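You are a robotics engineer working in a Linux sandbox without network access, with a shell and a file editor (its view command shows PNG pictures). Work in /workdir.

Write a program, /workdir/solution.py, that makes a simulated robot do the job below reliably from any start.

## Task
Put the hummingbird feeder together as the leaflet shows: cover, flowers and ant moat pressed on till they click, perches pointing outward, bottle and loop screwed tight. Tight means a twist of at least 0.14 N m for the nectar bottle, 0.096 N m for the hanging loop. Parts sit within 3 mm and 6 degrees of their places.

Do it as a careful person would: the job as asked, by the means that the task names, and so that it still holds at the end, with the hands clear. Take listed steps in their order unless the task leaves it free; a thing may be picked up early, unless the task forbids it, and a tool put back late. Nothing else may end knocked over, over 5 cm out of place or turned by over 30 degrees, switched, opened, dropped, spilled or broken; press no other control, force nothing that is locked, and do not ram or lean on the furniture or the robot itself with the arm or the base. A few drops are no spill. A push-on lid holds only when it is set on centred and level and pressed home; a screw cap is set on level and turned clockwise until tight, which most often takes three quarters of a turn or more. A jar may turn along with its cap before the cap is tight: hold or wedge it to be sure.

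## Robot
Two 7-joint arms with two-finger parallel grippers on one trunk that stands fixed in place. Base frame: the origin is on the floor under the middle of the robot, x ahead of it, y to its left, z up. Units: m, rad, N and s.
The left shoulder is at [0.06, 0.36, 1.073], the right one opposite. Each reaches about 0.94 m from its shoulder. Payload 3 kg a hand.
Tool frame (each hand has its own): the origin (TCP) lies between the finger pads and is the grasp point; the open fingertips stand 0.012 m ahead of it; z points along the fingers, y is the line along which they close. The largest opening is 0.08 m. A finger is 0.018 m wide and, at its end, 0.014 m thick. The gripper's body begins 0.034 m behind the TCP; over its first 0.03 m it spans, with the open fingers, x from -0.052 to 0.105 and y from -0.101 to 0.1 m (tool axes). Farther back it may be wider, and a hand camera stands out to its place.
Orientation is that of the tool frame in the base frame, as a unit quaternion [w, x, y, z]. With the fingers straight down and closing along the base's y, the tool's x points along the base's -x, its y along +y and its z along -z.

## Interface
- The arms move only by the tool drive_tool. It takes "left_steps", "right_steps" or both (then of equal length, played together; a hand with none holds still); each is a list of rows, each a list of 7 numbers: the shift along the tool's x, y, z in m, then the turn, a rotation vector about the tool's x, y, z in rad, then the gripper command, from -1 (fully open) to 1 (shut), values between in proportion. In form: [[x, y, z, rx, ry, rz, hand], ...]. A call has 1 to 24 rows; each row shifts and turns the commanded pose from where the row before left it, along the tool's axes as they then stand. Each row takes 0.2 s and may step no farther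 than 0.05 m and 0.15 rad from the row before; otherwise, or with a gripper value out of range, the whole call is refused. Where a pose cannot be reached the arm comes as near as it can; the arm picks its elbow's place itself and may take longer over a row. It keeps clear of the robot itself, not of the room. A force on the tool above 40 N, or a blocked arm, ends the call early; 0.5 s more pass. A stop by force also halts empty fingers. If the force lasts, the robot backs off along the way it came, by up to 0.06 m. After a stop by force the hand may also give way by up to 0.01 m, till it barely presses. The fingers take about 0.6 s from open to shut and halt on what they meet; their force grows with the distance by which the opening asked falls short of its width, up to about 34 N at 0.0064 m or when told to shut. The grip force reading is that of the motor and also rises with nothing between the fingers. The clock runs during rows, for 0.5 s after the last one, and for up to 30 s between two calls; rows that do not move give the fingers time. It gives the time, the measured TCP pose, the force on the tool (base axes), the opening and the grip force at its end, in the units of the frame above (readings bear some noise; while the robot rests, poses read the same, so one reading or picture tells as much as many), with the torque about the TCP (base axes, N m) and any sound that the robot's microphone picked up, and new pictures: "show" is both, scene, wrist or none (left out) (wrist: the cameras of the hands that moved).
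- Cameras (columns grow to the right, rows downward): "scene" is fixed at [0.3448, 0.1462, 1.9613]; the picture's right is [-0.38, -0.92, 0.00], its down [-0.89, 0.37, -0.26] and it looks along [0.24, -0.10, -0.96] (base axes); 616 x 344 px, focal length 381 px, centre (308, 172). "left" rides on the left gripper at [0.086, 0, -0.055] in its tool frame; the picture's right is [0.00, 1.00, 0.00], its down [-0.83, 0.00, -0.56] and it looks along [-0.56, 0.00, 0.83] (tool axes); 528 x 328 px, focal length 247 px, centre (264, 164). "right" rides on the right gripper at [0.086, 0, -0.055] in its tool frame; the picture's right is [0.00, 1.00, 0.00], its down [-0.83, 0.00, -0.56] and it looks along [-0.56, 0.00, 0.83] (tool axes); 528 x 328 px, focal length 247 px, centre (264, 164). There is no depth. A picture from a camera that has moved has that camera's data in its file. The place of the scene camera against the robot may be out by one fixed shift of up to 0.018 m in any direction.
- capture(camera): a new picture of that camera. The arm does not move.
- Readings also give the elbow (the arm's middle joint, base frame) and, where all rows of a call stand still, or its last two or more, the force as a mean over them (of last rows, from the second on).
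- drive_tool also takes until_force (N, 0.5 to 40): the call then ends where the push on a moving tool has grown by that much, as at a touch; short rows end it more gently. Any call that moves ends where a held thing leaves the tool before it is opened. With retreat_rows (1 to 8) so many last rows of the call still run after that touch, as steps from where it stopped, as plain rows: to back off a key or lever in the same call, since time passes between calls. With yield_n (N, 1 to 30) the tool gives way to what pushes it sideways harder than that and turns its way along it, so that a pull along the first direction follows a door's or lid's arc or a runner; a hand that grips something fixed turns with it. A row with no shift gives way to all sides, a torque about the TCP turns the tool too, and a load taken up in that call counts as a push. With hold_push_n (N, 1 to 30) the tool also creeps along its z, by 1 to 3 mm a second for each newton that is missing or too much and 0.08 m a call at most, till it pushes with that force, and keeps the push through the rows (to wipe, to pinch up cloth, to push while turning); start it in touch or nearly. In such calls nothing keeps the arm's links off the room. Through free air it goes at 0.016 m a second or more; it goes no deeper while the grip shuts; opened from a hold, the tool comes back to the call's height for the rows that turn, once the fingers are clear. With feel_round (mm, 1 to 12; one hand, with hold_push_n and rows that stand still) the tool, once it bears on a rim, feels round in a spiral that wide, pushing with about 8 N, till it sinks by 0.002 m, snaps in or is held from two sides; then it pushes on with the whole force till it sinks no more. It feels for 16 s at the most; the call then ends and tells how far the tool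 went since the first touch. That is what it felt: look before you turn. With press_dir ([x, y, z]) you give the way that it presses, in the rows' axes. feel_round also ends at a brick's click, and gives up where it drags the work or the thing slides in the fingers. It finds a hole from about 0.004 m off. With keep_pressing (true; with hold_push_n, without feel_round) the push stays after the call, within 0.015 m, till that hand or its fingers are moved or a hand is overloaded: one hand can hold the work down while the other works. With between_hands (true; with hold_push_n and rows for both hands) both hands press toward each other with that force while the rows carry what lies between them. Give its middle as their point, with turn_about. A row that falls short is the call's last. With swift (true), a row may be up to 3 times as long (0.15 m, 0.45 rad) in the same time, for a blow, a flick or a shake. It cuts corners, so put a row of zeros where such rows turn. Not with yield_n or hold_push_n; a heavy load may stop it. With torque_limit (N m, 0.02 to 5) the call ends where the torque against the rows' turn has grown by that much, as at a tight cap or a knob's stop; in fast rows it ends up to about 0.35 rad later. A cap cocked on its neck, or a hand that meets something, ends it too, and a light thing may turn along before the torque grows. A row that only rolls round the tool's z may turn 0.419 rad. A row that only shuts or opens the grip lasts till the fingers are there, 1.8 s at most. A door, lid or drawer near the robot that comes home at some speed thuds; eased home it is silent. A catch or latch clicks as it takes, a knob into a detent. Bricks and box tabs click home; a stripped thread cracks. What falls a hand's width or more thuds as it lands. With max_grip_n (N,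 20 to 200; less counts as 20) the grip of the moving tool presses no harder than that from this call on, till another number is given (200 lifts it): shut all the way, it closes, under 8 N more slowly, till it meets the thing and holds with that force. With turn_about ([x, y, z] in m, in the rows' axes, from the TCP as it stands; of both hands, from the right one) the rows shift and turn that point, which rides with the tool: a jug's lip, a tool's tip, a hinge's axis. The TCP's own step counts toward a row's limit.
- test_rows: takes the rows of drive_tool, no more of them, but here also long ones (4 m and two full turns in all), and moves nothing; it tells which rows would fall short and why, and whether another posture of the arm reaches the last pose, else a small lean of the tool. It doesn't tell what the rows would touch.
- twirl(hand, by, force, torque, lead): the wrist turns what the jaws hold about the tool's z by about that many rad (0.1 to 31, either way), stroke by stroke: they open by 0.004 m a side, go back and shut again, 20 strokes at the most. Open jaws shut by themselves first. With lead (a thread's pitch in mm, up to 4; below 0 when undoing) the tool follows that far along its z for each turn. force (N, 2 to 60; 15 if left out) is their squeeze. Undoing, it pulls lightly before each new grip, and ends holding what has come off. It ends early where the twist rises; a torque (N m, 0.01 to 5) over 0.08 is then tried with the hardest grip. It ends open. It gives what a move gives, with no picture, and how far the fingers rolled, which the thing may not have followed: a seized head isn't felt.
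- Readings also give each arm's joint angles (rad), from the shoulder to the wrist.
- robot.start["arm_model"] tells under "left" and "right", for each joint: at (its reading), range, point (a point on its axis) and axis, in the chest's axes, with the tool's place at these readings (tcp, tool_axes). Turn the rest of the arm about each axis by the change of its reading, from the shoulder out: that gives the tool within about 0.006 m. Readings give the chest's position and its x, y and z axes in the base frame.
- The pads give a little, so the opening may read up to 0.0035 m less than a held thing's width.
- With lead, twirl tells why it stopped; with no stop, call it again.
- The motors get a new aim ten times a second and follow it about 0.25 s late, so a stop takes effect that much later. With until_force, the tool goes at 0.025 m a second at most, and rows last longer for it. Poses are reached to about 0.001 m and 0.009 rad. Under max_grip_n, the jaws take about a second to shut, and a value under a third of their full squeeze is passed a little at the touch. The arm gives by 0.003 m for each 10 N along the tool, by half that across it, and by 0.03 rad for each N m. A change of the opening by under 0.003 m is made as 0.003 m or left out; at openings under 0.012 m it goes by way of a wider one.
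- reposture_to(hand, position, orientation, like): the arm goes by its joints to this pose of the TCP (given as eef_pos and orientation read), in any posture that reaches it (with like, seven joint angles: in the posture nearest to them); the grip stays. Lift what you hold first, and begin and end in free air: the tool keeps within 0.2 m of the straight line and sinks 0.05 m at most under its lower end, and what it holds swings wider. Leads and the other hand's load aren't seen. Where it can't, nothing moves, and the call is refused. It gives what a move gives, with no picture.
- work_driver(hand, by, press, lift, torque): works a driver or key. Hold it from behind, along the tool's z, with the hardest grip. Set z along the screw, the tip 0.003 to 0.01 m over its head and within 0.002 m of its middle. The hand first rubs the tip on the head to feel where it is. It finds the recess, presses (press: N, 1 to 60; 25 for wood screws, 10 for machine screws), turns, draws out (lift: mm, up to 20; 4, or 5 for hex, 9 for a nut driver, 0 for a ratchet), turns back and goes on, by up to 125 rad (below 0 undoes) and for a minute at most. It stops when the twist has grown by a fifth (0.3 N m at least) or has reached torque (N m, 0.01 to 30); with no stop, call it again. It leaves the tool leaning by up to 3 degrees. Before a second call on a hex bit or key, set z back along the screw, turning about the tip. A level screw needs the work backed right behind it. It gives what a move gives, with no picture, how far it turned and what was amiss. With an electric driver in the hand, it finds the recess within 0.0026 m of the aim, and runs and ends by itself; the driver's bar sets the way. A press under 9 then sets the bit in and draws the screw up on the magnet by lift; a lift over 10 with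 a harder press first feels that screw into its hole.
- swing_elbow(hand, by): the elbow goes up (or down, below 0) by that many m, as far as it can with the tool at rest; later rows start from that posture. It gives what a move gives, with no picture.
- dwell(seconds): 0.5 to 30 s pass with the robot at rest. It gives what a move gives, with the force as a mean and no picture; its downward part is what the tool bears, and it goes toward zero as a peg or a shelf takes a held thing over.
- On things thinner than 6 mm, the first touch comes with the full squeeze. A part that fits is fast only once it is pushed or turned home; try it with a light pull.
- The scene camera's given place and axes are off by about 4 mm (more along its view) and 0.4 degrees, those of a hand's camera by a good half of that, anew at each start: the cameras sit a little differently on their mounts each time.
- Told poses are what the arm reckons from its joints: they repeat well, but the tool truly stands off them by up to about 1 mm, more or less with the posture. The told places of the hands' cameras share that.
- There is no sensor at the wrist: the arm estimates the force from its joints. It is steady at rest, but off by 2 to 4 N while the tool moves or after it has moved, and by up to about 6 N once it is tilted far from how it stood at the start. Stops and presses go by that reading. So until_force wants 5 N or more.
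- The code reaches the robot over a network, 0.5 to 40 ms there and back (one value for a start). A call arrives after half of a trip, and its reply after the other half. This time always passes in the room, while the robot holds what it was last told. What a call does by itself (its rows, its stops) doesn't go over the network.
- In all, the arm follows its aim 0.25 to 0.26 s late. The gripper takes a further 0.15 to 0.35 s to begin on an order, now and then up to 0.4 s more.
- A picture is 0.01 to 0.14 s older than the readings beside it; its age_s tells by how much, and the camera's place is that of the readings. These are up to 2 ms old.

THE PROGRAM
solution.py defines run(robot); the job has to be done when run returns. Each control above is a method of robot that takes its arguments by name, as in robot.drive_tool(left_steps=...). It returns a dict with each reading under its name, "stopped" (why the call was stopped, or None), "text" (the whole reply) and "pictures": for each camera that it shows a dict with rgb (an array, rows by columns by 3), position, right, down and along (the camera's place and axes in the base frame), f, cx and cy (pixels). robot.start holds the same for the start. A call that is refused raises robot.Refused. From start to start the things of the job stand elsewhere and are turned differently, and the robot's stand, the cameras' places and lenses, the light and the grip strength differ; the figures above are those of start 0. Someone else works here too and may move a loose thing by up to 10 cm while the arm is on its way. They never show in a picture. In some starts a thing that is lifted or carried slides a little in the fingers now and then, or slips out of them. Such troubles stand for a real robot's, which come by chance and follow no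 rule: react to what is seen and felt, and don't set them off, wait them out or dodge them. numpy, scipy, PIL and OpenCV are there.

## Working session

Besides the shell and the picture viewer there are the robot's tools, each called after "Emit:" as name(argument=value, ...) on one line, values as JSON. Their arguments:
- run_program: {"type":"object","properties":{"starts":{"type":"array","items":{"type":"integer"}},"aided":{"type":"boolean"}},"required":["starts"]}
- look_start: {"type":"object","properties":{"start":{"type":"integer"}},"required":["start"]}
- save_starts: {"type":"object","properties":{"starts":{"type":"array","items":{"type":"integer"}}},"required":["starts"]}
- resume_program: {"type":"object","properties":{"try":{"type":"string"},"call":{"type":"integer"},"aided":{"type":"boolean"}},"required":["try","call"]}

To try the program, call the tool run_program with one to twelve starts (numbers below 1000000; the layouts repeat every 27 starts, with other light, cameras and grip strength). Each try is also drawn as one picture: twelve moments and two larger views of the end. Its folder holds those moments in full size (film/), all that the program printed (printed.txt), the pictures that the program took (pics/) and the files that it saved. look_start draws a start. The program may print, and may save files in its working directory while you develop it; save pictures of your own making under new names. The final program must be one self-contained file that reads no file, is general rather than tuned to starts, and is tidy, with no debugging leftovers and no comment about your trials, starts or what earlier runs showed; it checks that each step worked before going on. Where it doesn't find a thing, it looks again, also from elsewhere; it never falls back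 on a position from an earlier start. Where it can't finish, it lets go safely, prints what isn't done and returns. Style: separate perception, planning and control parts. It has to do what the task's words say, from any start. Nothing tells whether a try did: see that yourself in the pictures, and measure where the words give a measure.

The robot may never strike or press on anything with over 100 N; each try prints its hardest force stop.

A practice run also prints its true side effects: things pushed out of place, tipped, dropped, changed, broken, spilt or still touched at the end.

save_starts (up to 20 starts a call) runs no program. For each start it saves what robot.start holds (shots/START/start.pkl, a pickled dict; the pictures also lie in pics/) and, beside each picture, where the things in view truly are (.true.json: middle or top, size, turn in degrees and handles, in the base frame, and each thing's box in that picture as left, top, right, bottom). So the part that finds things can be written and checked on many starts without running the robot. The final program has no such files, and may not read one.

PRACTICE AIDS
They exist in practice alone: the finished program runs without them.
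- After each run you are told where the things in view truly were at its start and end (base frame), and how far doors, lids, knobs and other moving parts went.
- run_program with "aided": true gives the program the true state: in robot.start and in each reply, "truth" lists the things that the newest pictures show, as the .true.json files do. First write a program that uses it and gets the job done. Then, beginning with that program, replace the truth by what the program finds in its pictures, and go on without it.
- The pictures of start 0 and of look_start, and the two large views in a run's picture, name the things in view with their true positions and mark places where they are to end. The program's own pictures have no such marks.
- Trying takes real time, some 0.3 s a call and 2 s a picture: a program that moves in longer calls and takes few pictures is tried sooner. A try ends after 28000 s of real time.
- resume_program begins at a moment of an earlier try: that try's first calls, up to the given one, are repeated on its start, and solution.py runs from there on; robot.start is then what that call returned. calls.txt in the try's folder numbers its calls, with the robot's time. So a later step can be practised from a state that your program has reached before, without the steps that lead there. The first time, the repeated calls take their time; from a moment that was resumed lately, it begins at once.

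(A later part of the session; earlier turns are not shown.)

```bash
cd /workdir/dev; cat src/30_planning.py
```

```text
# ======================================================================================
# Planning
# ======================================================================================

def tool_pose(point, facing, pitch=0, roll=0):
    """The tool pointing down with its camera toward an azimuth; a pitch raises the camera's side."""
    return frame(point) @ turn(Z, facing) @ turn(X, roll) @ turn(Y, -pitch) @ turn(X, 180)


def backed(pose, distance):
    return pose @ frame(-distance * Z)


def raised(pose, height):
    return shifted(pose, height * Z)


# ---------------------------------------------------------------- what an arm reaches

Posture = namedtuple("Posture", "stretch bend twist outward wrist elbow")


class Reach:
    """The geometry of an arm that holds its elbow up."""

    UPPER_ARM, FOREARM, WRIST_OFFSET, HAND = 0.3266, 0.3928, 0.088, 0.207
    FOREARM_DIP = math.radians(12.1)
    STRETCH = 0.712         # the most from the shoulder to the wrist
    CROSSING = 0.18         # how far a hand goes over to the other arm's side

    def __init__(self, start, side):
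        model = start["arm_model"][side]
        self.side, self.sign = side, 1 if side == "left" else -1
        self.shoulder = np.add(start["chest position"], model["point"][0])
        way = -np.sign(np.dot(model["axis"][6], model["tool_axes"][2]))
        self.rolls = np.sort(way * np.degrees(model["range"][6])) + (12, -12)
        self.shunned = []   # poses at which something went wrong

    def posture(self, tip, pointing):
        flange = tip - self.HAND * pointing
        forearm = unit((flange - self.shoulder) * (1, 1, 0))
        for _ in range(4):
            outward = unit(forearm - (forearm @ pointing) * pointing)
            wrist = flange - self.WRIST_OFFSET * outward
            span = wrist - self.shoulder
            stretch = math.hypot(*span)
            cosine = (self.FOREARM ** 2 + stretch ** 2 - self.UPPER_ARM ** 2) / (2 * self.FOREARM * stretch)
            pitch = math.asin(span[2] / stretch) - math.acos(min(cosine, 1))
            heading = polar(1, azimuth(span))
            forearm = heading * math.cos(pitch - self.FOREARM_DIP) + Z * math.sin(pitch - self.FOREARM_DIP)
        elbow = wrist - self.FOREARM * (heading * math.cos(pitch) + Z * math.sin(pitch))
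        twist = angle_between(pointing - (pointing @ forearm) * forearm, forearm * forearm[2] - Z)
        steady = angle_between(outward, forearm - (forearm @ pointing) * pointing) < 8
        return Posture(stretch, angle_between(forearm, pointing) * steady, twist, outward, wrist, elbow)

    def roll(self, pose, posture=None):
        """The wrist's roll, anticlockwise seen from behind the tool and 0 with the camera toward the arm."""
        outward = (posture or self.posture(pose[:3, 3], pose[:3, 2])).outward
        roll = math.degrees(math.atan2(-outward @ pose[:3, 1], -outward @ pose[:3, 0]))
        return self.rolls.mean() + wrapped(roll - self.rolls.mean())

    def strain(self, pose, posture=None):
        """A cost that grows toward the arm's limits and is infinite beyond them."""
        posture = posture or self.posture(pose[:3, 3], pose[:3, 2])
        roll = self.roll(pose, posture)
        spare_roll = min(roll - self.rolls[0], self.rolls[1] - roll)
        crossing = -self.sign * min(pose[1, 3], posture.wrist[1], key=lambda y: self.sign * y)
        if not (0.25 < posture.stretch < self.STRETCH and posture.bend > 12 and posture.twist < 125
                and spare_roll > 0 and crossing < self.CROSSING):
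            return math.inf
        return (30 * max(posture.stretch - 0.685, 0) + 0.03 * max(20 - spare_roll, 0) + 0.03 * max(30 - posture.bend, 0)
                + 0.02 * max(posture.twist - 85, 0) + 3 * max(crossing - 0.05, 0)
                + sum(2 for other in self.shunned if within(pose, other, 0.02, 8)))

    def drawn_in(self, pose, height, radius):
        """The pose at no less than a height, moved toward the shoulder till it is within a radius and within reach."""
        pose = raised(pose, max(height - pose[2, 3], 0))
        inward = unit((self.shoulder - pose[:3, 3]) * (1, 1, 0))
        pose = shifted(pose, inward * max(apart(pose[:3, 3], self.shoulder) - radius, 0))
        for _ in range(3):
            excess = self.posture(pose[:3, 3], pose[:3, 2]).stretch - self.STRETCH + 0.006
            pose = shifted(pose, inward * max(excess, 0))
        return pose

    def between(self, start, goal):
        """Poses from one to another, swinging about the shoulder and rolling within the wrist's range."""
        ends = []
        for pose in (start, goal):
            heading = azimuth(pose[:3, 3] - self.shoulder)
            ends.append([heading, apart(pose[:3, 3], self.shoulder), pose[2, 3], self.roll(pose),
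                         *pose[:3, 2] @ turn(Z, heading)[:3, :3]])
        swing, _, _, roll = np.subtract(ends[1], ends[0])[:4]
        sweep = math.hypot(max(abs(swing + roll), abs(roll)), angle_between(start[:3, 2], goal[:3, 2]))
        count = math.ceil(max(np.linalg.norm(goal[:3, 3] - start[:3, 3]) / 0.042, sweep / 7.8, 1))
        path = []
        for heading, radius, height, roll, *pointing in np.linspace(*ends, count + 1)[1:-1]:
            tip = self.shoulder * (1, 1, 0) + polar(radius, heading) + height * Z
            pointing = unit(turn(Z, heading)[:3, :3] @ pointing)
            camera_side = turn(pointing, -roll)[:3, :3] @ -self.posture(tip, pointing).outward
            path.append(frame(tip, np.c_[camera_side, np.cross(pointing, camera_side), pointing]))
        return path + [goal]

    def station(self, ahead, inward, up):
        """A pose with the fingers down and the camera looking ahead, given from the shoulder."""
        return tool_pose(self.shoulder + (ahead, -self.sign * inward, up), 180)


# ---------------------------------------------------------------- what is in the way

def box_distances(points, boxes):
    """The distance of each point from each box."""
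    outside = np.abs(points - boxes.mean(axis=2)[:, None]) - np.ptp(boxes, axis=2)[:, None] / 2
    return np.sqrt((np.maximum(outside, 0) ** 2).sum(axis=2))


def box_bounds(pose, boxes):
    """The lowest and the highest coordinates of each box that rides with a pose."""
    middles, halves = moved(pose, boxes.mean(axis=2)), np.ptp(boxes, axis=2) / 2 @ np.abs(pose[:3, :3]).T
    return middles - halves, middles + halves


class Obstacles:
    """The top, the walls, the leaflet and some parts. Gaps are what is left beyond a safe margin."""

    SIDE_ROOM = 0.15        # beyond the ends of the top

    def __init__(self, top, parts):
        clouds = [top.leaflet_cloud, *(moved(part.pose, part.kind.cloud) for part in parts)]
        self.top, self.points = top, np.vstack(clouds)
        self.margins = np.where(np.arange(len(self.points)) < len(clouds[0]), 0.003, 0.001)
        self.tall = self.points[self.points[:, 2] > top.height + 0.06]

    def gaps(self, pose, posture, boxes):
        """The gaps of a hand made of boxes: to the things and walls, and to the top."""
        margins = np.where(np.arange(len(boxes)) < 4, 0.0005, 0.003)
        local = (self.points - pose[:3, 3]) @ pose[:3, :3]
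        near = ((local > boxes[..., 0].min(axis=0) - 0.03) & (local < boxes[..., 1].max(axis=0) + 0.03)).all(axis=1)
        gap = (box_distances(local[near], boxes) - self.margins[near] - margins[:, None]).min(initial=0.03)

        low, high = box_bounds(inverse(self.top.pose) @ pose, boxes)
        low, high = (low - margins[:, None]).min(axis=0), (high + margins[:, None]).max(axis=0)
        gap = min(gap, self.top.size[0] + Top.WALL_GAP - 0.002 - high[0], low[1] + self.SIDE_ROOM,
                  self.top.size[1] + self.SIDE_ROOM - high[1])

        axle = 0.07 * np.cross(pose[:3, 2], posture.outward)
        for a, b, radius in ((posture.wrist - axle, posture.wrist + axle, 0.065), (posture.wrist, posture.elbow, 0.08)):
            along = np.clip((self.tall - a) @ (b - a) / ((b - a) @ (b - a)), 0, 1)
            gap = min(gap, np.linalg.norm(self.tall - a - along[:, None] * (b - a), axis=1).min() - radius)
        return gap, low[2]

    def cost(self, reach, poses, opening):
        """The cost of the worst of some poses of a hand; infinite if one is out of reach or touches something."""
        postures, strain, tightness = [], 0, 0
        for pose in poses:
            postures.append(reach.posture(pose[:3, 3], pose[:3, 2]))
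            strain = max(strain, reach.strain(pose, postures[-1]))
            if strain == math.inf:
                return strain
        boxes = gripper_boxes(opening)
        for pose, posture in zip(poses, postures):
            gap, floor_gap = self.gaps(pose, posture, boxes)
            if min(gap, floor_gap) < 0:
                return math.inf
            tightness = max(tightness, 200 * (0.007 - gap))
        return strain + tightness

    def route(self, reach, start, goal, boxes):
        """A way between two poses, as low as will do. A pose that comes twice is a corner."""
        def gap(pose):
            return min(self.gaps(pose, reach.posture(pose[:3, 3], pose[:3, 2]), boxes))

        def passable(pose):
            distances = [np.linalg.norm(pose[:3, 3] - end[:3, 3]) for end in (start, goal)]
            needed = min(0.02, *(end_gap + 0.1 * distance for end_gap, distance in zip(end_gaps, distances)))
            return (min(distances) < 0.04 or reach.strain(pose) < math.inf) and gap(pose) > needed - 0.002

        end_gaps = gap(start), gap(goal)
        level = max(start[2, 3], goal[2, 3])
        ways = [[]] + [[reach.drawn_in(end, level + rise, radius) for end in (start, goal)]
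                       for radius, rise in sorted(itertools.product((1, 0.7, 0.6, 0.5), (0, 0.03, 0.07, 0.12, 0.18, 0.25)),
                                                  key=lambda way: way[1] - 0.25 * way[0])]
        for corners in ways:
            path = []
            for a, b in itertools.pairwise([start, *corners, goal]):
                if not np.allclose(a, b, atol=1e-4):
                    path += reach.between(a, b) + [b]
            if all(map(passable, path)):
                return path[:-1]
        raise Trouble("there is no clear way for the arm")


# ---------------------------------------------------------------- grasps

# The tool's pose is in the part's frame. Only grasps that fit are used to put a part into the feeder.
Grasp = namedtuple("Grasp", "pose opening width cost fits")

# Where a part is gripped as it lies: the point between the pads, the azimuths of the camera, the width there,
# and the least height of the fingertips. A low point is held by the pads' lower corner, so far off their middle.
Hold = namedtuple("Hold", "point facings width tip_height rolls fitting_pitches cost corner",
                  defaults=[(0,), (), 0, 0])
PITCHES, SLIGHT_PITCHES = (0, 10, -10, 20, -20, 30, -27, 38, -33, 46), (0, 10, -10, 20, -20)
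ROUND_ROLLS = (0, 15, -15, 28, -28, 38, -38)
HOLDS = {
    BASE: [Hold(polar(0.0603, angle) + 0.021 * Z, (angle - 90, angle + 90), 0.004, 0.012, (0,), PITCHES)
           for angle in range(0, 360, 15) if 25 < angle % 90 < 65],
    PERCH: [Hold((0.001, 0, 0.012), (0, 180), 0.0138, 0.0025, (0, 14, -14), SLIGHT_PITCHES),
            Hold((0, 0, 0.013), (90, 270), 0.0138, 0.0062, (0, 12, -12), cost=1),
            Hold((0, 0, 0.012), (22, 158, 202, 338), 0.018, 0.0062, cost=2.5),
            Hold((0, 0, 0.013), (68, 112, 248, 292), 0.018, 0.0062, cost=3)],
    COVER: [Hold(0.021 * Z, range(45, 360, 90), 0.0489, 0.014, (0,), SLIGHT_PITCHES)],
    FLOWER: [Hold(0.0132 * Z, range(18, 360, 36), 0.0258, 0.0035, (0,), SLIGHT_PITCHES)],
    BOTTLE: [Hold((0.024, 0, 0.0277), (0,), 0.0546, 0.003, ROUND_ROLLS, (-27, -20, -10)),
             Hold((0.024, 0, 0.0277), (180,), 0.0546, 0.003, ROUND_ROLLS, cost=0.5),
             Hold((0, 0, 0.0277), (0, 180), 0.0546, 0.003, ROUND_ROLLS),
             Hold((-0.019, 0, 0.0277), (0, 180), 0.0546, 0.003, ROUND_ROLLS, cost=0.4),
             Hold((-0.048, 0, 0.0277), (0, 180), 0.042, 0.003, ROUND_ROLLS, cost=1)],
    MOAT: [Hold(0.02 * Z, range(0, 360, 20), 0.0513, 0.006, (0,), SLIGHT_PITCHES)],
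    LOOP: [Hold((0.0062, 0, 0.0064), (0,), 0.0276, 0.0014, (0,), (-20,), corner=0.003),
           Hold((0.0062, 0, 0.0064), (180,), 0.0276, 0.0014, corner=0.003),
           Hold((-0.0005, 0, 0.0038), (90, 270), 0.04, 0.001, cost=2, corner=0.006)]}


@cache
def grasps(kind):
    """All grasps of a kind, the cheapest first, each as deep as the top and the part itself allow."""
    found, cloud = [], moved(kind.rest, kind.cloud)
    for hold in HOLDS[kind]:
        for facing, pitch, roll in itertools.product(hold.facings, PITCHES, hold.rolls):
            opening = hold.width + (0.011 if roll else 0.015)
            boxes = gripper_boxes(opening)
            pose = tool_pose(hold.point, facing, pitch, roll) @ frame(hold.corner * np.sign(pitch) * X)
            lows = box_bounds(pose, boxes)[0][:, 2]
            back = max((max(hold.tip_height - lows[:2].min(), 0.0045 - lows[2:].min())) / -pose[2, 2], -0.002)
            while back < 0.0105 and box_distances(moved(inverse(backed(pose, back)), cloud), boxes[4:7]).min() < 0.002:
                back += 0.002
            if back < 0.0105:
                fits = pitch in hold.fitting_pitches and abs(roll) <= 15 * (kind is BOTTLE)
                cost = hold.cost + 0.03 * abs(pitch + 20 * (fits and kind in (BOTTLE, LOOP))) + 0.05 * abs(roll)
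                found.append(Grasp(inverse(kind.rest) @ backed(pose, back), opening, hold.width, cost, fits))
    return sorted(found, key=lambda grasp: grasp.cost)


# The grip from above for screwing: the height of the TCP over the part's origin, the opening and the width.
TopGrip = namedtuple("TopGrip", "height opening width")
TOP_GRIPS = {BOTTLE: TopGrip(0.090, 0.075, 0.0546), LOOP: TopGrip(RING_HEIGHT + 0.003, 0.045, 0.006)}


# ---------------------------------------------------------------- what to move where

Move = namedtuple("Move", "cost part reach grasp goal seated")


class Planner:
    STANDOFF = 0.075        # back along the tool, where a part is looked at before it is picked
    HOVER = 0.055           # over a place, where it is looked at before a part is put there
    SITE_RADIUS = 0.112     # that the feeder needs, with its perches
    SITE_REACH = 0.745      # from a shoulder, within which the arm can do every step

    def __init__(self, scene, reaches):
        self.scene, self.reaches = scene, reaches

    def obstacles(self, *leaving_out):
        return Obstacles(self.scene.top, self.scene.others(*leaving_out))

    def free_seats(self, kind):
        scene = self.scene
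        if kind is BASE:    # its tabs square to the edges of the top
            return [frame(scene.site, scene.top.pose[:3, :3]) @ turn(Z, angle) for angle in range(0, 360, 90)]
        poses = [scene.fitted(JOINTS[kind].onto)[0].pose @ seat for seat in seats(kind)]
        return [pose for pose in poses if all(apart(pose[:3, 3], part.position) > 0.02 for part in scene.fitted(kind))]

    def serving(self, site):
        return [reach for reach in self.reaches if apart(site, reach.shoulder) < self.SITE_REACH
                and reach.sign * site[1] > TAB_RADIUS + 0.01 - Reach.CROSSING]

    def crowding(self, site, margin):
        return [part for part in self.scene.loose if part.kind is not BASE and np.linalg.norm(
            (moved(part.pose, part.kind.cloud[::5]) - site)[:, :2], axis=1).min() < self.SITE_RADIUS + margin]

    def choose_site(self):
        """The place for the feeder that asks for the fewest parts to be moved aside or passed between the arms."""
        top = self.scene.top

        def cost(site):
            reaches, crowding = self.serving(site), self.crowding(site, 0.01)
            passed = [part for part in self.scene.loose if part not in crowding and not any(
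                apart(part.middle, reach.shoulder) < 0.85 and reach.sign * part.middle[1] > -Reach.CROSSING
                for reach in reaches)]
            return (len(crowding) + len(passed) + 20 * max(0.135 - top.leaflet_gap(site), 0)
                    + 20 * max(0.11 - top.inset(site), 0)
                    + sum(15 * max(apart(site, reach.shoulder) - 0.69, 0) for reach in reaches) / len(reaches))

        sites = top.grid(0.01)
        sites = sites[(top.inset(sites) > 0.086) & (top.leaflet_gap(sites) > self.SITE_RADIUS)]
        tried = []
        for site in sorted((site for site in sites if self.serving(site)), key=cost):
            if len(tried) < 12 and all(apart(site, other) > 0.035 for other in tried):
                tried.append(site)
                if self.works_out(site):
                    return site
        if not tried:
            raise Trouble("there is no room for the feeder within reach")
        return tried[0]

    def works_out(self, site):
        """Plays the whole job through in thought."""
        scene = Scene(self.scene.top)
        scene.site, scene.loose = site, [Part(part.kind, part.pose) for part in self.scene.loose]
        planner, spare_moves = Planner(scene, self.reaches), 14
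        try:
            for kind in KINDS:
                while scene.lying(kind) and spare_moves:
                    move = planner.next_move(kind)
                    move.part.pose = move.goal
                    if move.seated:
                        scene.count_in(move.part)
                    else:
                        spare_moves -= 1
        except Trouble:
            return False
        return not scene.loose

    def pick_cost(self, obstacles, reach, pose, grasp):
        tool = pose @ grasp.pose
        poses = [tool, raised(tool, 0.02), *(backed(tool, distance) for distance in (0.015, 0.04, self.STANDOFF))]
        return obstacles.cost(reach, poses, grasp.opening)

    def place_cost(self, obstacles, reach, pose, grasp):
        tool = pose @ grasp.pose
        poses = [tool, raised(tool, self.HOVER), raised(tool, 0.02), backed(tool, 0.02), backed(tool, 0.05)]
        return obstacles.cost(reach, poses, grasp.opening)

    def picks(self, part, obstacles, choice, most):
        """The cheapest ways for each arm to pick a part: cost, arm, grasp."""
        picks = []
        for reach in self.reaches:
            costs = ((grasp.cost + self.pick_cost(obstacles, reach, part.pose, grasp), reach, grasp) for grasp in choice)
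            picks += itertools.islice((pick for pick in costs if pick[0] < math.inf), most)
        return sorted(picks, key=lambda pick: pick[0])

    def best_move(self, part, obstacles, picks, goals, seated):
        best = Move(math.inf, part, None, None, None, seated)
        for cost, reach, grasp in picks:
            for goal in goals if cost + 0.15 < best.cost else ():
                total = cost + self.place_cost(obstacles, reach, goal, grasp)
                if total < best.cost:
                    best = Move(total, part, reach, grasp, goal, seated)
        return best

    def seating(self, part):
        """The best way to take a part straight to a seat."""
        obstacles = self.obstacles(part)
        picks = self.picks(part, obstacles, [grasp for grasp in grasps(part.kind) if grasp.fits], 14)
        return self.best_move(part, obstacles, picks, self.free_seats(part.kind), True)

    def free_spots(self, part):
        """Places where a part can lie, the roomiest and handiest first."""
        scene, top, radius = self.scene, self.scene.top, part.kind.radius
        spots = top.grid(0.015)
        rooms = [top.inset(spots) + 0.2 * radius, top.leaflet_gap(spots) - 0.012,
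                 np.linalg.norm(spots - scene.site, axis=1) - self.SITE_RADIUS - 0.005]
        rooms += [KDTree(moved(other.pose, other.kind.cloud)[:, :2]).query(spots[:, :2])[0]
                  for other in scene.loose if other is not part]
        room = np.min(rooms, axis=0) - radius
        far = np.min([np.linalg.norm((spots - reach.shoulder)[:, :2], axis=1)
                      for reach in self.serving(scene.site) or self.reaches], axis=0)
        costs = 40 * np.maximum(0.04 - room, 0) + 8 * np.maximum(far - 0.7, 0) + np.linalg.norm(spots - part.middle, axis=1)
        return [spots[k] for k in np.argsort(costs) if room[k] > 0.01]

    def takers(self, part, obstacles):
        """The arms and easy grasps that can bring a part to a free seat, as far as that can be told yet."""
        reaches = self.serving(self.scene.site) or self.reaches
        takers = [(reach, grasp) for grasp in grasps(part.kind) for reach in reaches if grasp.fits and grasp.cost < 0.7]
        if part.kind is not BASE and self.scene.fitted(JOINTS[part.kind].onto):
            goals = self.free_seats(part.kind)
            takers = ((reach, grasp) for reach, grasp in takers
                      if any(self.place_cost(obstacles, reach, goal, grasp) < math.inf for goal in goals))
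        return list(itertools.islice(takers, 24))

    def relocation(self, part, away_from=()):
        """The best way to lay a part where it is out of the way and easy to take to its seat."""
        obstacles, kind = self.obstacles(part), part.kind
        picks, takers = self.picks(part, obstacles, grasps(kind), 6), self.takers(part, obstacles)
        best, tried = Move(math.inf, part, None, None, None, False), 0
        for spot in self.free_spots(part) if picks and takers else ():
            if any(apart(spot, other.middle) < kind.radius + 0.12 for other in away_from) or not any(
                    apart(spot, reach.shoulder) < 0.84 and reach.sign * spot[1] > -Reach.CROSSING for _, reach, _ in picks):
                continue
            for angle in range(0, 360, 30):
                goal = frame(spot) @ turn(Z, angle) @ kind.rest
                move = self.best_move(part, obstacles, picks, [goal], False)
                if move.cost + 0.1 < best.cost:
                    later = next((cost for reach, grasp in takers
                                  if (cost := self.pick_cost(obstacles, reach, goal, grasp)) < 1.5), math.inf)
                    best = min(best, move._replace(cost=move.cost + later), key=lambda move: move.cost)
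            tried += 1
            if best.cost < picks[0][0] + 0.3 * tried or tried > 60:
                break
        return best

    def moves(self, kind):
        """Moves toward seating a part of this kind, from the most direct on; some may be impossible."""
        crowding = self.crowding(self.scene.site, -0.003 if self.scene.feeder else 0.004)
        parts = crowding or self.scene.lying(kind)
        if not crowding:
            yield min(map(self.seating, parts), key=lambda move: move.cost)
        yield from map(self.relocation, parts)
        for part in parts:
            for other in sorted(self.scene.loose, key=lambda other: apart(other.middle, part.middle)):
                if other is not part and apart(other.middle, part.middle) < other.kind.radius + 0.14 and self.picks(
                        part, self.obstacles(part, other), grasps(part.kind), 1):
                    yield self.relocation(other, away_from=[part])

    def next_move(self, kind):
        for move in self.moves(kind):
            if move.cost < math.inf:
                return move
        raise Trouble(f"no arm can get the {kind.name} to its place")

    def allows(self, move):
        """Whether a planned move is still possible."""
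        obstacles = self.obstacles(move.part)
        return (self.pick_cost(obstacles, move.reach, move.part.pose, move.grasp)
                + self.place_cost(obstacles, move.reach, move.goal, move.grasp)) < math.inf

    def viewpoints(self, reach, part):
        """Poses from which the camera sees a part from several sides, slants and distances."""
        obstacles, poses = self.obstacles(), []
        toward_arm = azimuth(reach.shoulder - part.position)
        for roll, pitch, distance in ((-80, 0, 0.17), (-80, -30, 0.2), (0, 0, 0.26), (0, 25, 0.17), (80, 25, 0.22),
                                      (80, -30, 0.17), (165, 0, 0.17), (165, -25, 0.22)):
            choice = [tool_pose(part.middle, toward_arm - reach.sign * roll, pitch + lean) @ frame(-CAMERA - further * CAMERA_AIM)
                      for further in (distance, distance + 0.05) for lean in (0, 12, -12)]
            poses += itertools.islice((pose for pose in choice if obstacles.cost(
                reach, [pose, raised(pose, -0.015)], FULL_OPENING) < 1), 1)
        return poses

    def screwing(self, part, preferred):
        """The arm and the tool's first pose for half a turn of a standing part."""
        obstacles, grip, best = self.obstacles(part), TOP_GRIPS[part.kind], (math.inf, None, None)
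        facings = azimuth(part.pose[:3, 0]) + np.arange(0, 360, 180 if part.kind is LOOP else 20)
        for reach, facing in itertools.product(self.reaches, facings):
            tool = tool_pose(part.position + grip.height * Z, facing)
            stroke = [turned(tool, -angle) for angle in range(0, 181, 20)]
            cost = obstacles.cost(reach, stroke + [raised(tool, 0.035)], grip.opening) + (reach is not preferred)
            if cost < best[0] and reach.roll(stroke[-1]) < reach.roll(tool):
                best = cost, reach, tool
        if best[0] == math.inf:
            raise Trouble(f"no arm can turn the {part.kind.name}")
        return best[1:]
```

```bash
cd /workdir/dev; cat src/40_control.py src/50_job.py
```

```text
# ======================================================================================
# Control
# ======================================================================================

class Arm:
    """One arm with its gripper and its camera."""

    GIVE = 0.0003       # along the tool, for each newton
    STILL = [0.0] * 6

    def __init__(self, robot, side):
        self.robot, self.side, self.reach = robot, side, Reach(robot.start, side)
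        self.reading = robot.start
        self.opening = FULL_OPENING     # as asked of the gripper
        self.clicked = False            # whether a click was heard since this was last cleared
        self.calibrated = False
        self.mount = np.eye(4)          # the camera's true pose in its told frame
        self.offset = np.zeros(3)       # from told positions to those of the scene

    @property
    def pose(self):
        w, *xyz = self.reading[f"{self.side}_orientation"]
        return frame(self.reading[f"{self.side}_eef_pos"] + self.offset, Rotation.from_quat([*xyz, w]).as_matrix())

    @property
    def width(self):
        return self.reading[f"{self.side}_width"]

    @property
    def bearing(self):
        """The upward force on the tool."""
        return self.reading[f"{self.side}_wrist_force"][2]

    def look(self, top=None):
        picture = self.robot.capture(camera=self.side)["pictures"][self.side]
        axes = Rotation.from_matrix(np.c_[picture["right"], picture["down"], picture["along"]]).as_matrix()
        view = View(picture["rgb"], picture["f"], (picture["cx"], picture["cy"]),
                    frame(picture["position"] + self.offset, axes) @ self.mount,
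                    [moved(self.pose, shape) for shape in finger_shapes(self.width)])
        if top:
            view.balance_on(top)
        return view

    def play(self, steps, **options):
        """Runs steps of the tool; tells why they were stopped, if they were."""
        command = float(np.clip(1 - 2 * self.opening / FULL_OPENING, -1, 1))
        rows = [[*map(float, step), command] for step in steps]
        for k in range(0, len(rows), 24):
            try:
                self.reading = self.robot.drive_tool(**{f"{self.side}_steps": rows[k:k + 24]}, **options)
            except self.robot.Refused as refusal:
                raise Trouble(f"a move was refused: {refusal}") from refusal
            self.clicked |= "snap" in self.reading["text"]
            if self.reading["stopped"]:
                return self.reading["stopped"]
        return None

    def steps(self, path, length=0.049):
        steps = []
        for start, goal in itertools.pairwise([self.pose, *path]):
            change = inverse(start) @ goal
            shift, spin = change[:3, 3], rotation_vector(change[:3, :3])
            count = math.ceil(max(np.linalg.norm(shift) / length, np.linalg.norm(spin) / 0.148, 1))
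            steps += [[*shift @ rotation(spin * k / count) / count, *spin / count] for k in range(count)]
        return steps

    def follow(self, path, exact=False):
        """Goes through free air along poses, and corrects what is left at the last."""
        goal, tolerance = path[-1], (0.0003, 0.25) if exact else (0.003, 1.5)
        for _ in range(4):
            if stop := self.play(self.steps(path)):
                raise Trouble(f"the {self.side} arm was stopped: {stop}")
            path = [goal]
            if within(self.pose, goal, *tolerance):
                return
        if not within(self.pose, goal, 0.003, 1.5):
            self.reach.shunned.append(goal)
            raise Trouble(f"the {self.side} arm falls short of its goal")

    def feel(self, goal, force, length=0.0015):
        """Goes slowly toward a pose till the push has grown by a force; tells how far short of it the tool is."""
        way = unit(goal[:3, 3] - self.pose[:3, 3])
        self.play(self.steps([goal], length), until_force=force)
        return (goal[:3, 3] - self.pose[:3, 3]) @ way

    def press(self, height, force):
        """Pushes straight down with a force, for the tool to end at a height; tells how far over it the tool is."""
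        pose = self.pose
        self.feel(raised(pose, height - pose[2, 3] - self.GIVE * (force + 4)), force, 0.0015 if force > 12 else 0.001)
        return self.pose[2, 3] - height

    def set_opening(self, opening):
        self.opening = opening
        self.play([self.STILL])

    def screw(self, angle, press):
        """Turns clockwise about the tool's axis while pressing along it."""
        count = math.ceil(max(angle / 11, 4))
        turning = [[0, 0, 0, 0, 0, math.radians(angle) / count]] * count
        if stop := self.play([self.STILL] * 4 + turning, hold_push_n=press):
            raise Trouble(f"the {self.side} arm was stopped: {stop}")

    def unhand(self, opening, press):
        """Lets go after a pressing turn, and takes back what the press has wound up."""
        self.set_opening(opening)
        self.play([[0, 0, -2 * self.GIVE * press - 0.004, 0, 0, 0]])


Load = namedtuple("Load", "arm part grasp origin")      # the origin is the tool's pose at the pick


class Job:
    # Places of a hand from its shoulder: ahead, inward, up.
    STATIONS = ((0.42, -0.04, 0.10), (0.60, -0.04, 0.14), (0.60, 0.21, 0.14), (0.42, 0.21, 0.10))
    MORE_STATIONS = ((0.33, 0.08, 0.16), (0.50, -0.12, 0.18), (0.66, 0.08, 0.15), (0.52, 0.36, 0.16))
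    PARKING = (0.36, -0.05, 0.09)
    MOST_SETBACKS, MOST_STEPS = 3, 120

    def __init__(self, robot):
        self.arms = {side: Arm(robot, side) for side in ("left", "right")}
        self.scene = self.planner = self.load = None
        self.active = None      # the arm that is out of its parking place
        self.witness = None     # the arm that has just measured the feeder
        self.screwed = 0.0      # how far the part that was last put on has been screwed
        self.tight = []
        self.setbacks = 0

    # ------------------------------------------------------------ the order of work

    def assemble(self):
        self.survey()
        self.scene.site = self.planner.choose_site()
        for _ in range(self.MOST_STEPS):
            try:
                if not self.advance():
                    return
            except Trouble as trouble:
                self.recover(trouble)
        raise Trouble("the work makes no headway")

    def undone(self):
        """The kinds of parts that are not yet all in place and tight."""
        return [kind for kind in KINDS if not self.scene or len(self.scene.fitted(kind)) < kind.count
                or kind in TOP_GRIPS and self.scene.fitted(kind)[0] not in self.tight]

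    def advance(self):
        """Does the next step of the leaflet; tells whether there was one."""
        for kind in self.undone():
            if self.scene.lying(kind):
                self.carry_out(self.planner.next_move(kind))
            else:
                self.tighten(self.scene.fitted(kind)[0])
            return True
        self.park()
        return False

    def recover(self, trouble):
        """Empties the hand and takes stock again."""
        while self.setbacks < self.MOST_SETBACKS:
            self.setbacks += 1
            print(f"Setback: {trouble}. Looking again.")
            try:
                self.let_go()
                self.survey()
                return
            except Trouble as further:
                trouble = further
        raise trouble

    def let_go(self):
        """Puts back what is held, opens the hand and draws it away."""
        arm = self.active
        if arm is None:
            return
        if self.load and arm.width > 0.5 * self.load.grasp.width:
            arm.play(arm.steps([raised(arm.pose, 0.03)]))
            self.travel(arm, raised(self.load.origin, Planner.HOVER))
            arm.feel(self.load.origin, 7, 0.003)
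        self.load = None
        arm.set_opening(min(arm.width + 0.012, FULL_OPENING) if arm.opening == 0 else arm.opening)
        if self.scene and arm.pose[2, 3] < self.scene.top.height + 0.24:
            arm.play(arm.steps([backed(arm.pose, 0.05)]))
        self.park()

    # ------------------------------------------------------------ getting about

    def travel(self, arm, goal, opening=None):
        if self.active is not arm:
            self.park()
        self.active = arm
        arm.opening = opening or arm.opening
        if self.scene is None:
            arm.follow(arm.reach.between(arm.pose, goal))
            return
        boxes, carried = gripper_boxes(opening or arm.width), [self.load.part] if self.load else []
        if self.load:
            points = moved(inverse(self.load.grasp.pose), self.load.part.kind.points)
            boxes = np.r_[boxes, [np.c_[points.min(axis=0), points.max(axis=0)]]]
        arm.follow(self.planner.obstacles(*carried).route(arm.reach, arm.pose, goal, boxes) or [goal])

    def park(self):
        if self.active:
            self.travel(self.active, self.active.reach.station(*self.PARKING), FULL_OPENING)
        self.active = None

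    # ------------------------------------------------------------ looking

    def survey(self):
        """Finds everything from above, and from more places if something is missing."""
        views, self.witness = [], None
        for stations in (self.STATIONS, self.MORE_STATIONS):
            for arm in self.arms.values():
                for station in stations:
                    self.travel(arm, arm.reach.station(*station), FULL_OPENING)
                    views.append(arm.look())
            try:
                if self.scene is None:
                    self.scene = Scene(find_top(views))
                    self.planner = Planner(self.scene, [arm.reach for arm in self.arms.values()])
                self.scene.take_stock(views)
                return
            except Trouble:
                if stations is self.MORE_STATIONS:
                    raise

    def calibrate(self, arm):
        """Measures how the camera sits on the hand, and the height of the top, from views all about a big part."""
        scene = self.scene
        targets = scene.fitted(COVER) or scene.fitted(BASE) or scene.lying(COVER) + scene.lying(BASE)
        target, poses = max(((part, self.planner.viewpoints(arm.reach, part)) for part in targets),
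                            key=lambda choice: len(choice[1]))
        if len(poses) < 5:
            return False
        views = []
        for pose in poses:
            self.travel(arm, pose, FULL_OPENING)
            views.append(arm.look(scene.top))
        (scene.measure if target in scene.loose else scene.measure_feeder)(views[0], target)
        fit = fit_outlines(views, [target], scene.others(target), target.pose, (0.01, 0.01, 0.005, 0, 0, 0),
                           (8, 5, 3, 2, 2), (0.002,) * 3 + (0.005,) * 3)
        if fit.support < 0.5:
            raise Trouble(f"the {target.kind.name} is not where it was")
        arm.mount, arm.calibrated = arm.mount @ fit.mount, True
        arm.offset = arm.offset - fit.motion[2, 3] * Z
        return True

    def look_at_feeder(self, arm):
        cover = self.scene.fitted(COVER)[0]
        for pose in self.planner.viewpoints(arm.reach, cover)[:1]:
            self.travel(arm, pose, FULL_OPENING)
            self.scene.measure_feeder(arm.look(self.scene.top), cover)
        self.witness = arm

    def check_load(self, view):
        """Measures how the held part sits between the fingers."""
        arm, part, grasp, _ = self.load
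        part.pose = arm.pose @ inverse(grasp.pose)
        part.pose = measure_held(view, part, arm.pose, self.scene.others(part))
        self.load = self.load._replace(grasp=grasp._replace(pose=inverse(part.pose) @ arm.pose))

    # ------------------------------------------------------------ moving a part

    def carry_out(self, move):
        arm, part = self.arms[move.reach.side], move.part
        if not arm.calibrated and self.calibrate(arm):
            return
        if move.seated and part.kind is BOTTLE and self.witness is not arm:     # once held, it hides the feeder
            self.look_at_feeder(arm)
            return
        expected = part.pose
        self.travel(arm, backed(part.pose @ move.grasp.pose, Planner.STANDOFF), move.grasp.opening)
        self.scene.measure(arm.look(self.scene.top), part)
        if not (within(expected, part.pose, 0.015, 20) and self.planner.allows(move)):
            return
        self.pick(arm, part, move.grasp)
        self.travel(arm, raised(move.goal @ move.grasp.pose, Planner.HOVER))
        if move.seated and part.kind is not BASE:
            self.seat(move.goal)
        else:
            self.lay(move.goal)
        if move.seated:
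            self.scene.count_in(part)
            self.screwed = 0.0
        self.release()
        (self.scene.confirm if move.seated else self.scene.measure)(arm.look(self.scene.top), part)

    def pick(self, arm, part, grasp):
        tool = part.pose @ grasp.pose
        arm.follow([backed(tool, 0.06), backed(tool, 0.035)], exact=True)
        short = arm.feel(tool, 8, 0.004)
        if short > 0.003 and arm.feel(tool, 8) > 0.003:
            arm.reach.shunned.append(tool)
            raise Trouble(f"something is in the way at the {part.kind.name}")
        arm.set_opening(0)
        if not grasp.width - 0.006 < arm.width < grasp.width + 0.002:
            arm.reach.shunned.append(tool)
            raise Trouble(f"the fingers missed the {part.kind.name}")
        self.load = Load(arm, part, grasp._replace(pose=inverse(part.pose) @ arm.pose), arm.pose)
        arm.follow([raised(arm.pose, 0.02)])

    def lay(self, goal):
        arm, part, grasp, _ = self.load
        tool = goal @ grasp.pose
        arm.follow([raised(tool, 0.03)], exact=True)
        if arm.feel(tool, 6, 0.003) > 0.004 and arm.feel(tool, 7) > 0.008:
            raise Trouble(f"something is in the way of the {part.kind.name}")
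        part.pose = goal

    def seat(self, goal):
        """Puts the held part onto the one that takes it, and presses it home if it is one that clicks."""
        arm, part = self.load.arm, self.load.part
        joint = JOINTS[part.kind]
        onto = self.scene.fitted(joint.onto)[0]
        seat = inverse(onto.pose) @ goal
        for miss in [np.zeros(3)] * 2 + [polar(radius, angle + 1e5 * radius) for radius in (0.0007, 0.0014)
                                         for angle in range(0, 360, 90)]:
            view = arm.look(self.scene.top)
            self.check_load(view)
            self.scene.measure_feeder(view, onto, [part])
            goal = onto.pose @ seat
            if self.planner.place_cost(self.planner.obstacles(part), arm.reach, goal, self.load.grasp) == math.inf:
                raise Trouble(f"the {part.kind.name} cannot be seated as it is held")
            tool = shifted(goal @ self.load.grasp.pose, miss)
            arm.follow([raised(tool, joint.lead + 0.005)], exact=True)
            if self.insert(arm, tool[2, 3], joint):
                part.pose = raised(goal, joint.rest * (joint.turns > 0))
                return
            arm.follow([raised(arm.pose, 0.012), raised(tool, Planner.HOVER)])
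        raise Trouble(f"the {part.kind.name} does not go on")

    @staticmethod
    def insert(arm, height, joint):
        """Lowers the tool to the height at which the part is home; tells whether the part went on."""
        arm.clicked, entry = False, (joint.lead + joint.rest) / 2
        if all(arm.press(height + joint.rest, force) + joint.rest > entry for force in (6, 9)):
            return False
        if not joint.clicks:
            return arm.press(height + joint.rest, 9) < 0.002
        for force in (14, 22, 30, 36):
            if not arm.clicked:
                arm.press(height, force)
        return arm.clicked

    def release(self):
        arm, _, grasp, _ = self.load
        self.load = None
        arm.set_opening(grasp.opening)
        arm.follow([backed(arm.pose, 0.05)])

    # ------------------------------------------------------------ screwing

    def tighten(self, part):
        """Screws a part on from above. It is tight when the whole feeder, pressed onto the top, turns along."""
        scene, kind, joint = self.scene, part.kind, JOINTS[part.kind]
        onto, top_grip, full = scene.fitted(joint.onto)[0], TOP_GRIPS[kind], 360 * joint.turns
        while self.screwed < full + 720:
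            reach, tool = self.planner.screwing(part, self.active and self.active.reach)
            arm = self.arms[reach.side]
            self.travel(arm, raised(tool, 0.035), top_grip.opening)
            scene.measure_feeder(arm.look(scene.top), scene.feeder[0])
            tool = shifted(tool, (part.position - tool[:3, 3]) * (1, 1, 0))
            arm.follow([raised(tool, 0.03)], exact=True)
            if arm.feel(tool, 8, 0.004) > 0.003 and arm.feel(tool, 8) > 0.003:
                raise Trouble(f"something is in the way at the {kind.name}")
            arm.set_opening(0)
            if abs(arm.width - top_grip.width) > 0.004:
                raise Trouble(f"the fingers missed the {kind.name}")
            try:
                for angle in [180] if self.screwed < full - 150 else [15] * 12:
                    arm.screw(angle, joint.press)
                    slip = -scene.measure_feeder(arm.look(scene.top), scene.feeder[0])
                    self.screwed += angle - slip
                    height = seats(kind)[0][2, 3] + joint.rest * max(1 - self.screwed / full, 0)
                    part.pose = turned(part.pose, slip - angle)
                    part.pose[2, 3] = onto.position[2] + height
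                    if angle < 180 and slip > 6 and arm.bearing > 0.7 * joint.press:
                        self.tight.append(part)
                        return
            finally:
                arm.unhand(top_grip.opening, joint.press)
                arm.follow([raised(frame(tool[:3, 3], arm.pose[:3, :3]), 0.035)])
        raise Trouble(f"the {kind.name} does not come tight")


def run(robot):
    job = Job(robot)
    try:
        job.assemble()
    except Trouble as trouble:
        undone = ", ".join(kind.name for kind in job.undone())
        print(f"Giving up: {trouble}. Not done: {undone or 'clearing the hands'}.")
        try:
            job.let_go()
        except Trouble as further:
            print(f"The hands are not clear: {further}.")
    else:
        print("The feeder is put together.")
```

```bash
cd /workdir/dev; cat build.py; ls; ls ../runs; cat tail.py | head -150
```

```text
import glob,sys,base64
src=''.join(open(f).read() for f in sorted(glob.glob('/workdir/dev/src/*.py')))
open('/workdir/dev/prog.py','w').write(src.rstrip()+'\n')
if len(sys.argv)>1:
    tail=open(sys.argv[1]).read() if sys.argv[1]!='final' else ''
    if len(sys.argv)>2: tail=tail.replace('RESUME = None','RESUME = %r'%base64.b64encode(open(sys.argv[2],'rb').read()))
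    open('/workdir/solution.py','w').write(src.rstrip()+'\n'+tail)
a.png
b.png
build.py
caps.py
crop.py
fit0.py
h1.py
ld.py
lib0.py
lib1.py
m1.py
m2.py
m3.py
m4.py
m5.py
o1.py
o1.txt
o2.txt
prog.py
scene0.png
scene1.png
scene2.png
sheet.py
src
sv.py
t1.py
t2.py
t3.py
t4.py
t5.py
t6.py
t7.py
t8.py
tab.py
tail.py
verdict.py
x1.pkl
x1.py
x2.pkl
x3.pkl
x5.pkl
002_start1
004_start0
005_start0
006_start0
007_start0
008_start0
009_start0
010_start0
011_start0
012_start0
013_start0
014_start0
015_start0
016_start0
017_start0
018_start0
019_start0
020_start0
021_start0
021_start11
021_start12
021_start13
021_start17
021_start19
021_start20
021_start22
021_start25
021_start3
021_start4
021_start8
022_start8
023_start8
024_start0
025_start0
026_start1
026_start2
026_start3
026_start4
027_start4


# ---- development logging
import pickle, time, base64, traceback
LOG = dict(calls=0, job=None, truth=[], n=0, t0=time.time())
RESUME = None
def P(*a):
    line = ' '.join(map(str, ('[%d]' % LOG['calls'], *a)))
    with open('log.txt', 'a') as f: f.write(line + '\n')
    if a[0].startswith(('DONE', 'GAVE', 'not clear')): print(line)
class Spy:
    def __init__(s, robot): s.r = robot; s.start = robot.start; s.Refused = robot.Refused
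    def __getattr__(s, name):
        def call(**k):
            r = getattr(s.r, name)(**k); LOG['calls'] += 1
            if name == 'capture':
                LOG['truth'] = r.get('truth', []); LOG['n'] += 1
            else:
                extra = [l[:170] for l in r['text'].split('\n') if not l.startswith(('clock', 'left_', 'right_', 'chest', 'left joints', 'right joints')) and 'changed by as much' not in l]
                if extra: P('   text', extra)
                for h in ('left', 'right'):
                    if h + '_steps' in k and LOG['job']:
                        arm = LOG['job'].arms[h]; w, *xyz = r[h + '_orientation']; R = Rotation.from_quat([*xyz, w]).as_matrix()
                        e = arm.reach.posture(np.array(r[h + '_eef_pos']), R[:, 2]).elbow - r[h + '_elbow']
                        if np.linalg.norm(e) > 0.12: P('   elbow off', h, e.round(2))
            return r
        return call
def truth_error(part):
    T = [t for t in LOG['truth'] if part.kind.name in t['name']]
    if not T: return ''
    c = moved(part.pose, (part.kind.points.min(0) + part.kind.points.max(0)) / 2)
    t = min(T, key=lambda t: np.linalg.norm(c - t['centre']))
    ref = part.pose[:3, 0] if part.pose[2, 2] > 0.8 else part.footing[:3, 0]
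    yaw = t['yaw'] + {FLOWER: -90, BOTTLE: 180, LOOP: -90 if part.pose[2, 2] < 0.8 else 0}.get(part.kind, 0)
    return 'err %s yaw %.1f tilt %.0f/%d' % (((c - t['centre']) * 1e3).round(1), wrapped(azimuth(ref) - yaw, 90 if part.kind is COVER else part.kind.symmetry or 1), angle_between(part.pose[:3, 2], Z), t['tilt'])
_fit = fit_outlines
def fit_outlines(views, parts, others, pivot, *a, **k):
    f = _fit(views, parts, others, pivot, *a, **k); LOG.setdefault('fits', []).append('%.2f/%d' % (f.support, f.points)); return f
def fits(): return ' '.join(LOG.pop('fits', [])[-3:])
def dump(tag, *objects):
    out = []
    for o in objects:
        if isinstance(o, View): o = ('view', LOG['n'], o.focal, o.centre, o.camera, o.fingers, o.white, cv2.imencode('.png', o.rgb)[1])
        elif isinstance(o, Part): o = ('part', o.kind.name, o.pose)
        elif isinstance(o, Scene): o = ('scene', (o.top.pose, *o.top.size, o.top.leaflet), [(p.kind.name, p.pose) for p in o.loose], [(p.kind.name, p.pose) for p in o.feeder], o.site)
        out.append(o)
    pickle.dump((out, LOG['truth']), open('d%04d_%s.pkl' % (LOG['calls'], tag), 'wb'))
def wrap(cls, name, before=None, after=None):
    f = getattr(cls, name); static = isinstance(cls.__dict__[name], staticmethod)
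    def g(*a, **k):
        if before: before(*a, **k)
        try: r = f(*a, **k)
        except Trouble as e: P('  !', name, e, fits()); raise
        if after: after(r, *a, **k)
        return r
    setattr(cls, name, staticmethod(g) if static else g)
def state(job):
    s = job.scene
    return dict(top=(s.top.pose, *s.top.size, s.top.leaflet), loose=[(p.kind.name, p.pose) for p in s.loose], feeder=[(p.kind.name, p.pose) for p in s.feeder], site=s.site,
                arms={h: (a.opening, a.calibrated, a.mount, a.offset) for h, a in job.arms.items()}, active=job.active and job.active.side,
                screwed=job.screwed, tight=[p.kind.name for p in job.tight], calls=LOG['calls'])
wrap(Job, 'advance', lambda job: pickle.dump(state(job), open('s%04d.pkl' % LOG['calls'], 'wb')))
wrap(Job, 'carry_out', lambda job, m: P('MOVE', m.reach.side, m.part.kind.name, 'seat' if m.seated else 'lay', 'cost %.1f' % m.cost, m.part.middle[:2].round(3), '->', m.goal[:2, 3].round(3), 'pitch %.0f' % angle_between((m.part.pose @ m.grasp.pose)[:3, 2], -Z), 't%.0f' % (time.time() - LOG['t0'])))
wrap(Job, 'calibrate', None, lambda r, job, arm: P(' calib', arm.side, arm.calibrated, (arm.mount[:3, 3] * 1e3).round(1), (rotation_vector(arm.mount[:3, :3]) * 1e3).round(1), 'top %.4f' % (job.scene.top.height - arm.offset[2]), fits()))
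wrap(Scene, 'take_stock', lambda s, views: dump('stock', s, *views), lambda r, s, views: P(' stock', 'top %.3f' % s.top.height, ' '.join('%s%s' % (p.kind.name[:3], p.middle[:2].round(2)) for p in s.loose), fits()[:0]))
wrap(Scene, 'measure', lambda s, v, p: dump('measure', s, v, p), lambda r, s, v, p: P(' measure', truth_error(p), fits()))
wrap(Scene, 'measure_feeder', lambda s, v, g, held=(): dump('feeder', s, v, g, *held), lambda r, s, v, g, held=(): P(' feeder', g.kind.name, 'turn %.1f' % r, g.position.round(4), truth_error(g), fits()))
wrap(Scene, 'confirm', None, lambda r, s, v, p: P(' confirm', truth_error(p), 'rel %.1f' % wrapped(azimuth(p.pose[:3, 0]) - azimuth(s.feeder[0].pose[:3, 0]), 90), fits()))
def _held0(job, view):
    arm, part, grasp, _ = job.load; LOG['g'] = grasp.pose; part.pose = arm.pose @ inverse(grasp.pose); dump('held', job.scene, view, part, arm.pose)
def _held1(r, job, view):
    c = inverse(job.load.grasp.pose) @ LOG['g']
    P(' held', (c[:3, 3] * 1e3).round(1), np.degrees(rotation_vector(c[:3, :3])).round(1), 'w', job.load.arm.width, truth_error(job.load.part), fits())
wrap(Job, 'check_load', _held0, _held1)
wrap(Arm, 'press', None, lambda r, arm, h, f: P('  press', f, '%.1f' % (r * 1e3), arm.clicked))
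wrap(Arm, 'screw', None, lambda r, arm, a, p: P('  screw', a, 'z %.4f' % arm.pose[2, 3], 'F', arm.bearing))
def run(robot):
    job = LOG['job'] = Job(Spy(robot))
    if RESUME:
        d = pickle.loads(base64.b64decode(RESUME)); K = {k.name: k for k in KINDS}; s = job.scene = Scene(Top(*d['top'])); LOG['calls'] = d['calls']
        s.loose, s.feeder, s.site = [Part(K[n], p) for n, p in d['loose']], [Part(K[n], p) for n, p in d['feeder']], d['site']
        job.planner = Planner(s, [a.reach for a in job.arms.values()]); job.active = job.arms.get(d['active'])
        for h, a in job.arms.items(): a.opening, a.calibrated, a.mount, a.offset = d['arms'][h]
        job.screwed = d['screwed']; job.tight = [p for p in s.feeder if p.kind.name in d['tight']]
        real = job.survey, job.planner.choose_site
        def once(): job.survey = real[0]
        job.survey = once; job.planner.choose_site = lambda: s.site
    try:
        job.assemble(); P('DONE setbacks', job.setbacks, 't%.0f' % (time.time() - LOG['t0']))
    except Trouble as trouble:
        P('GAVE UP', trouble)
        try: job.let_go()
        except Trouble as e: P('not clear', e)
```

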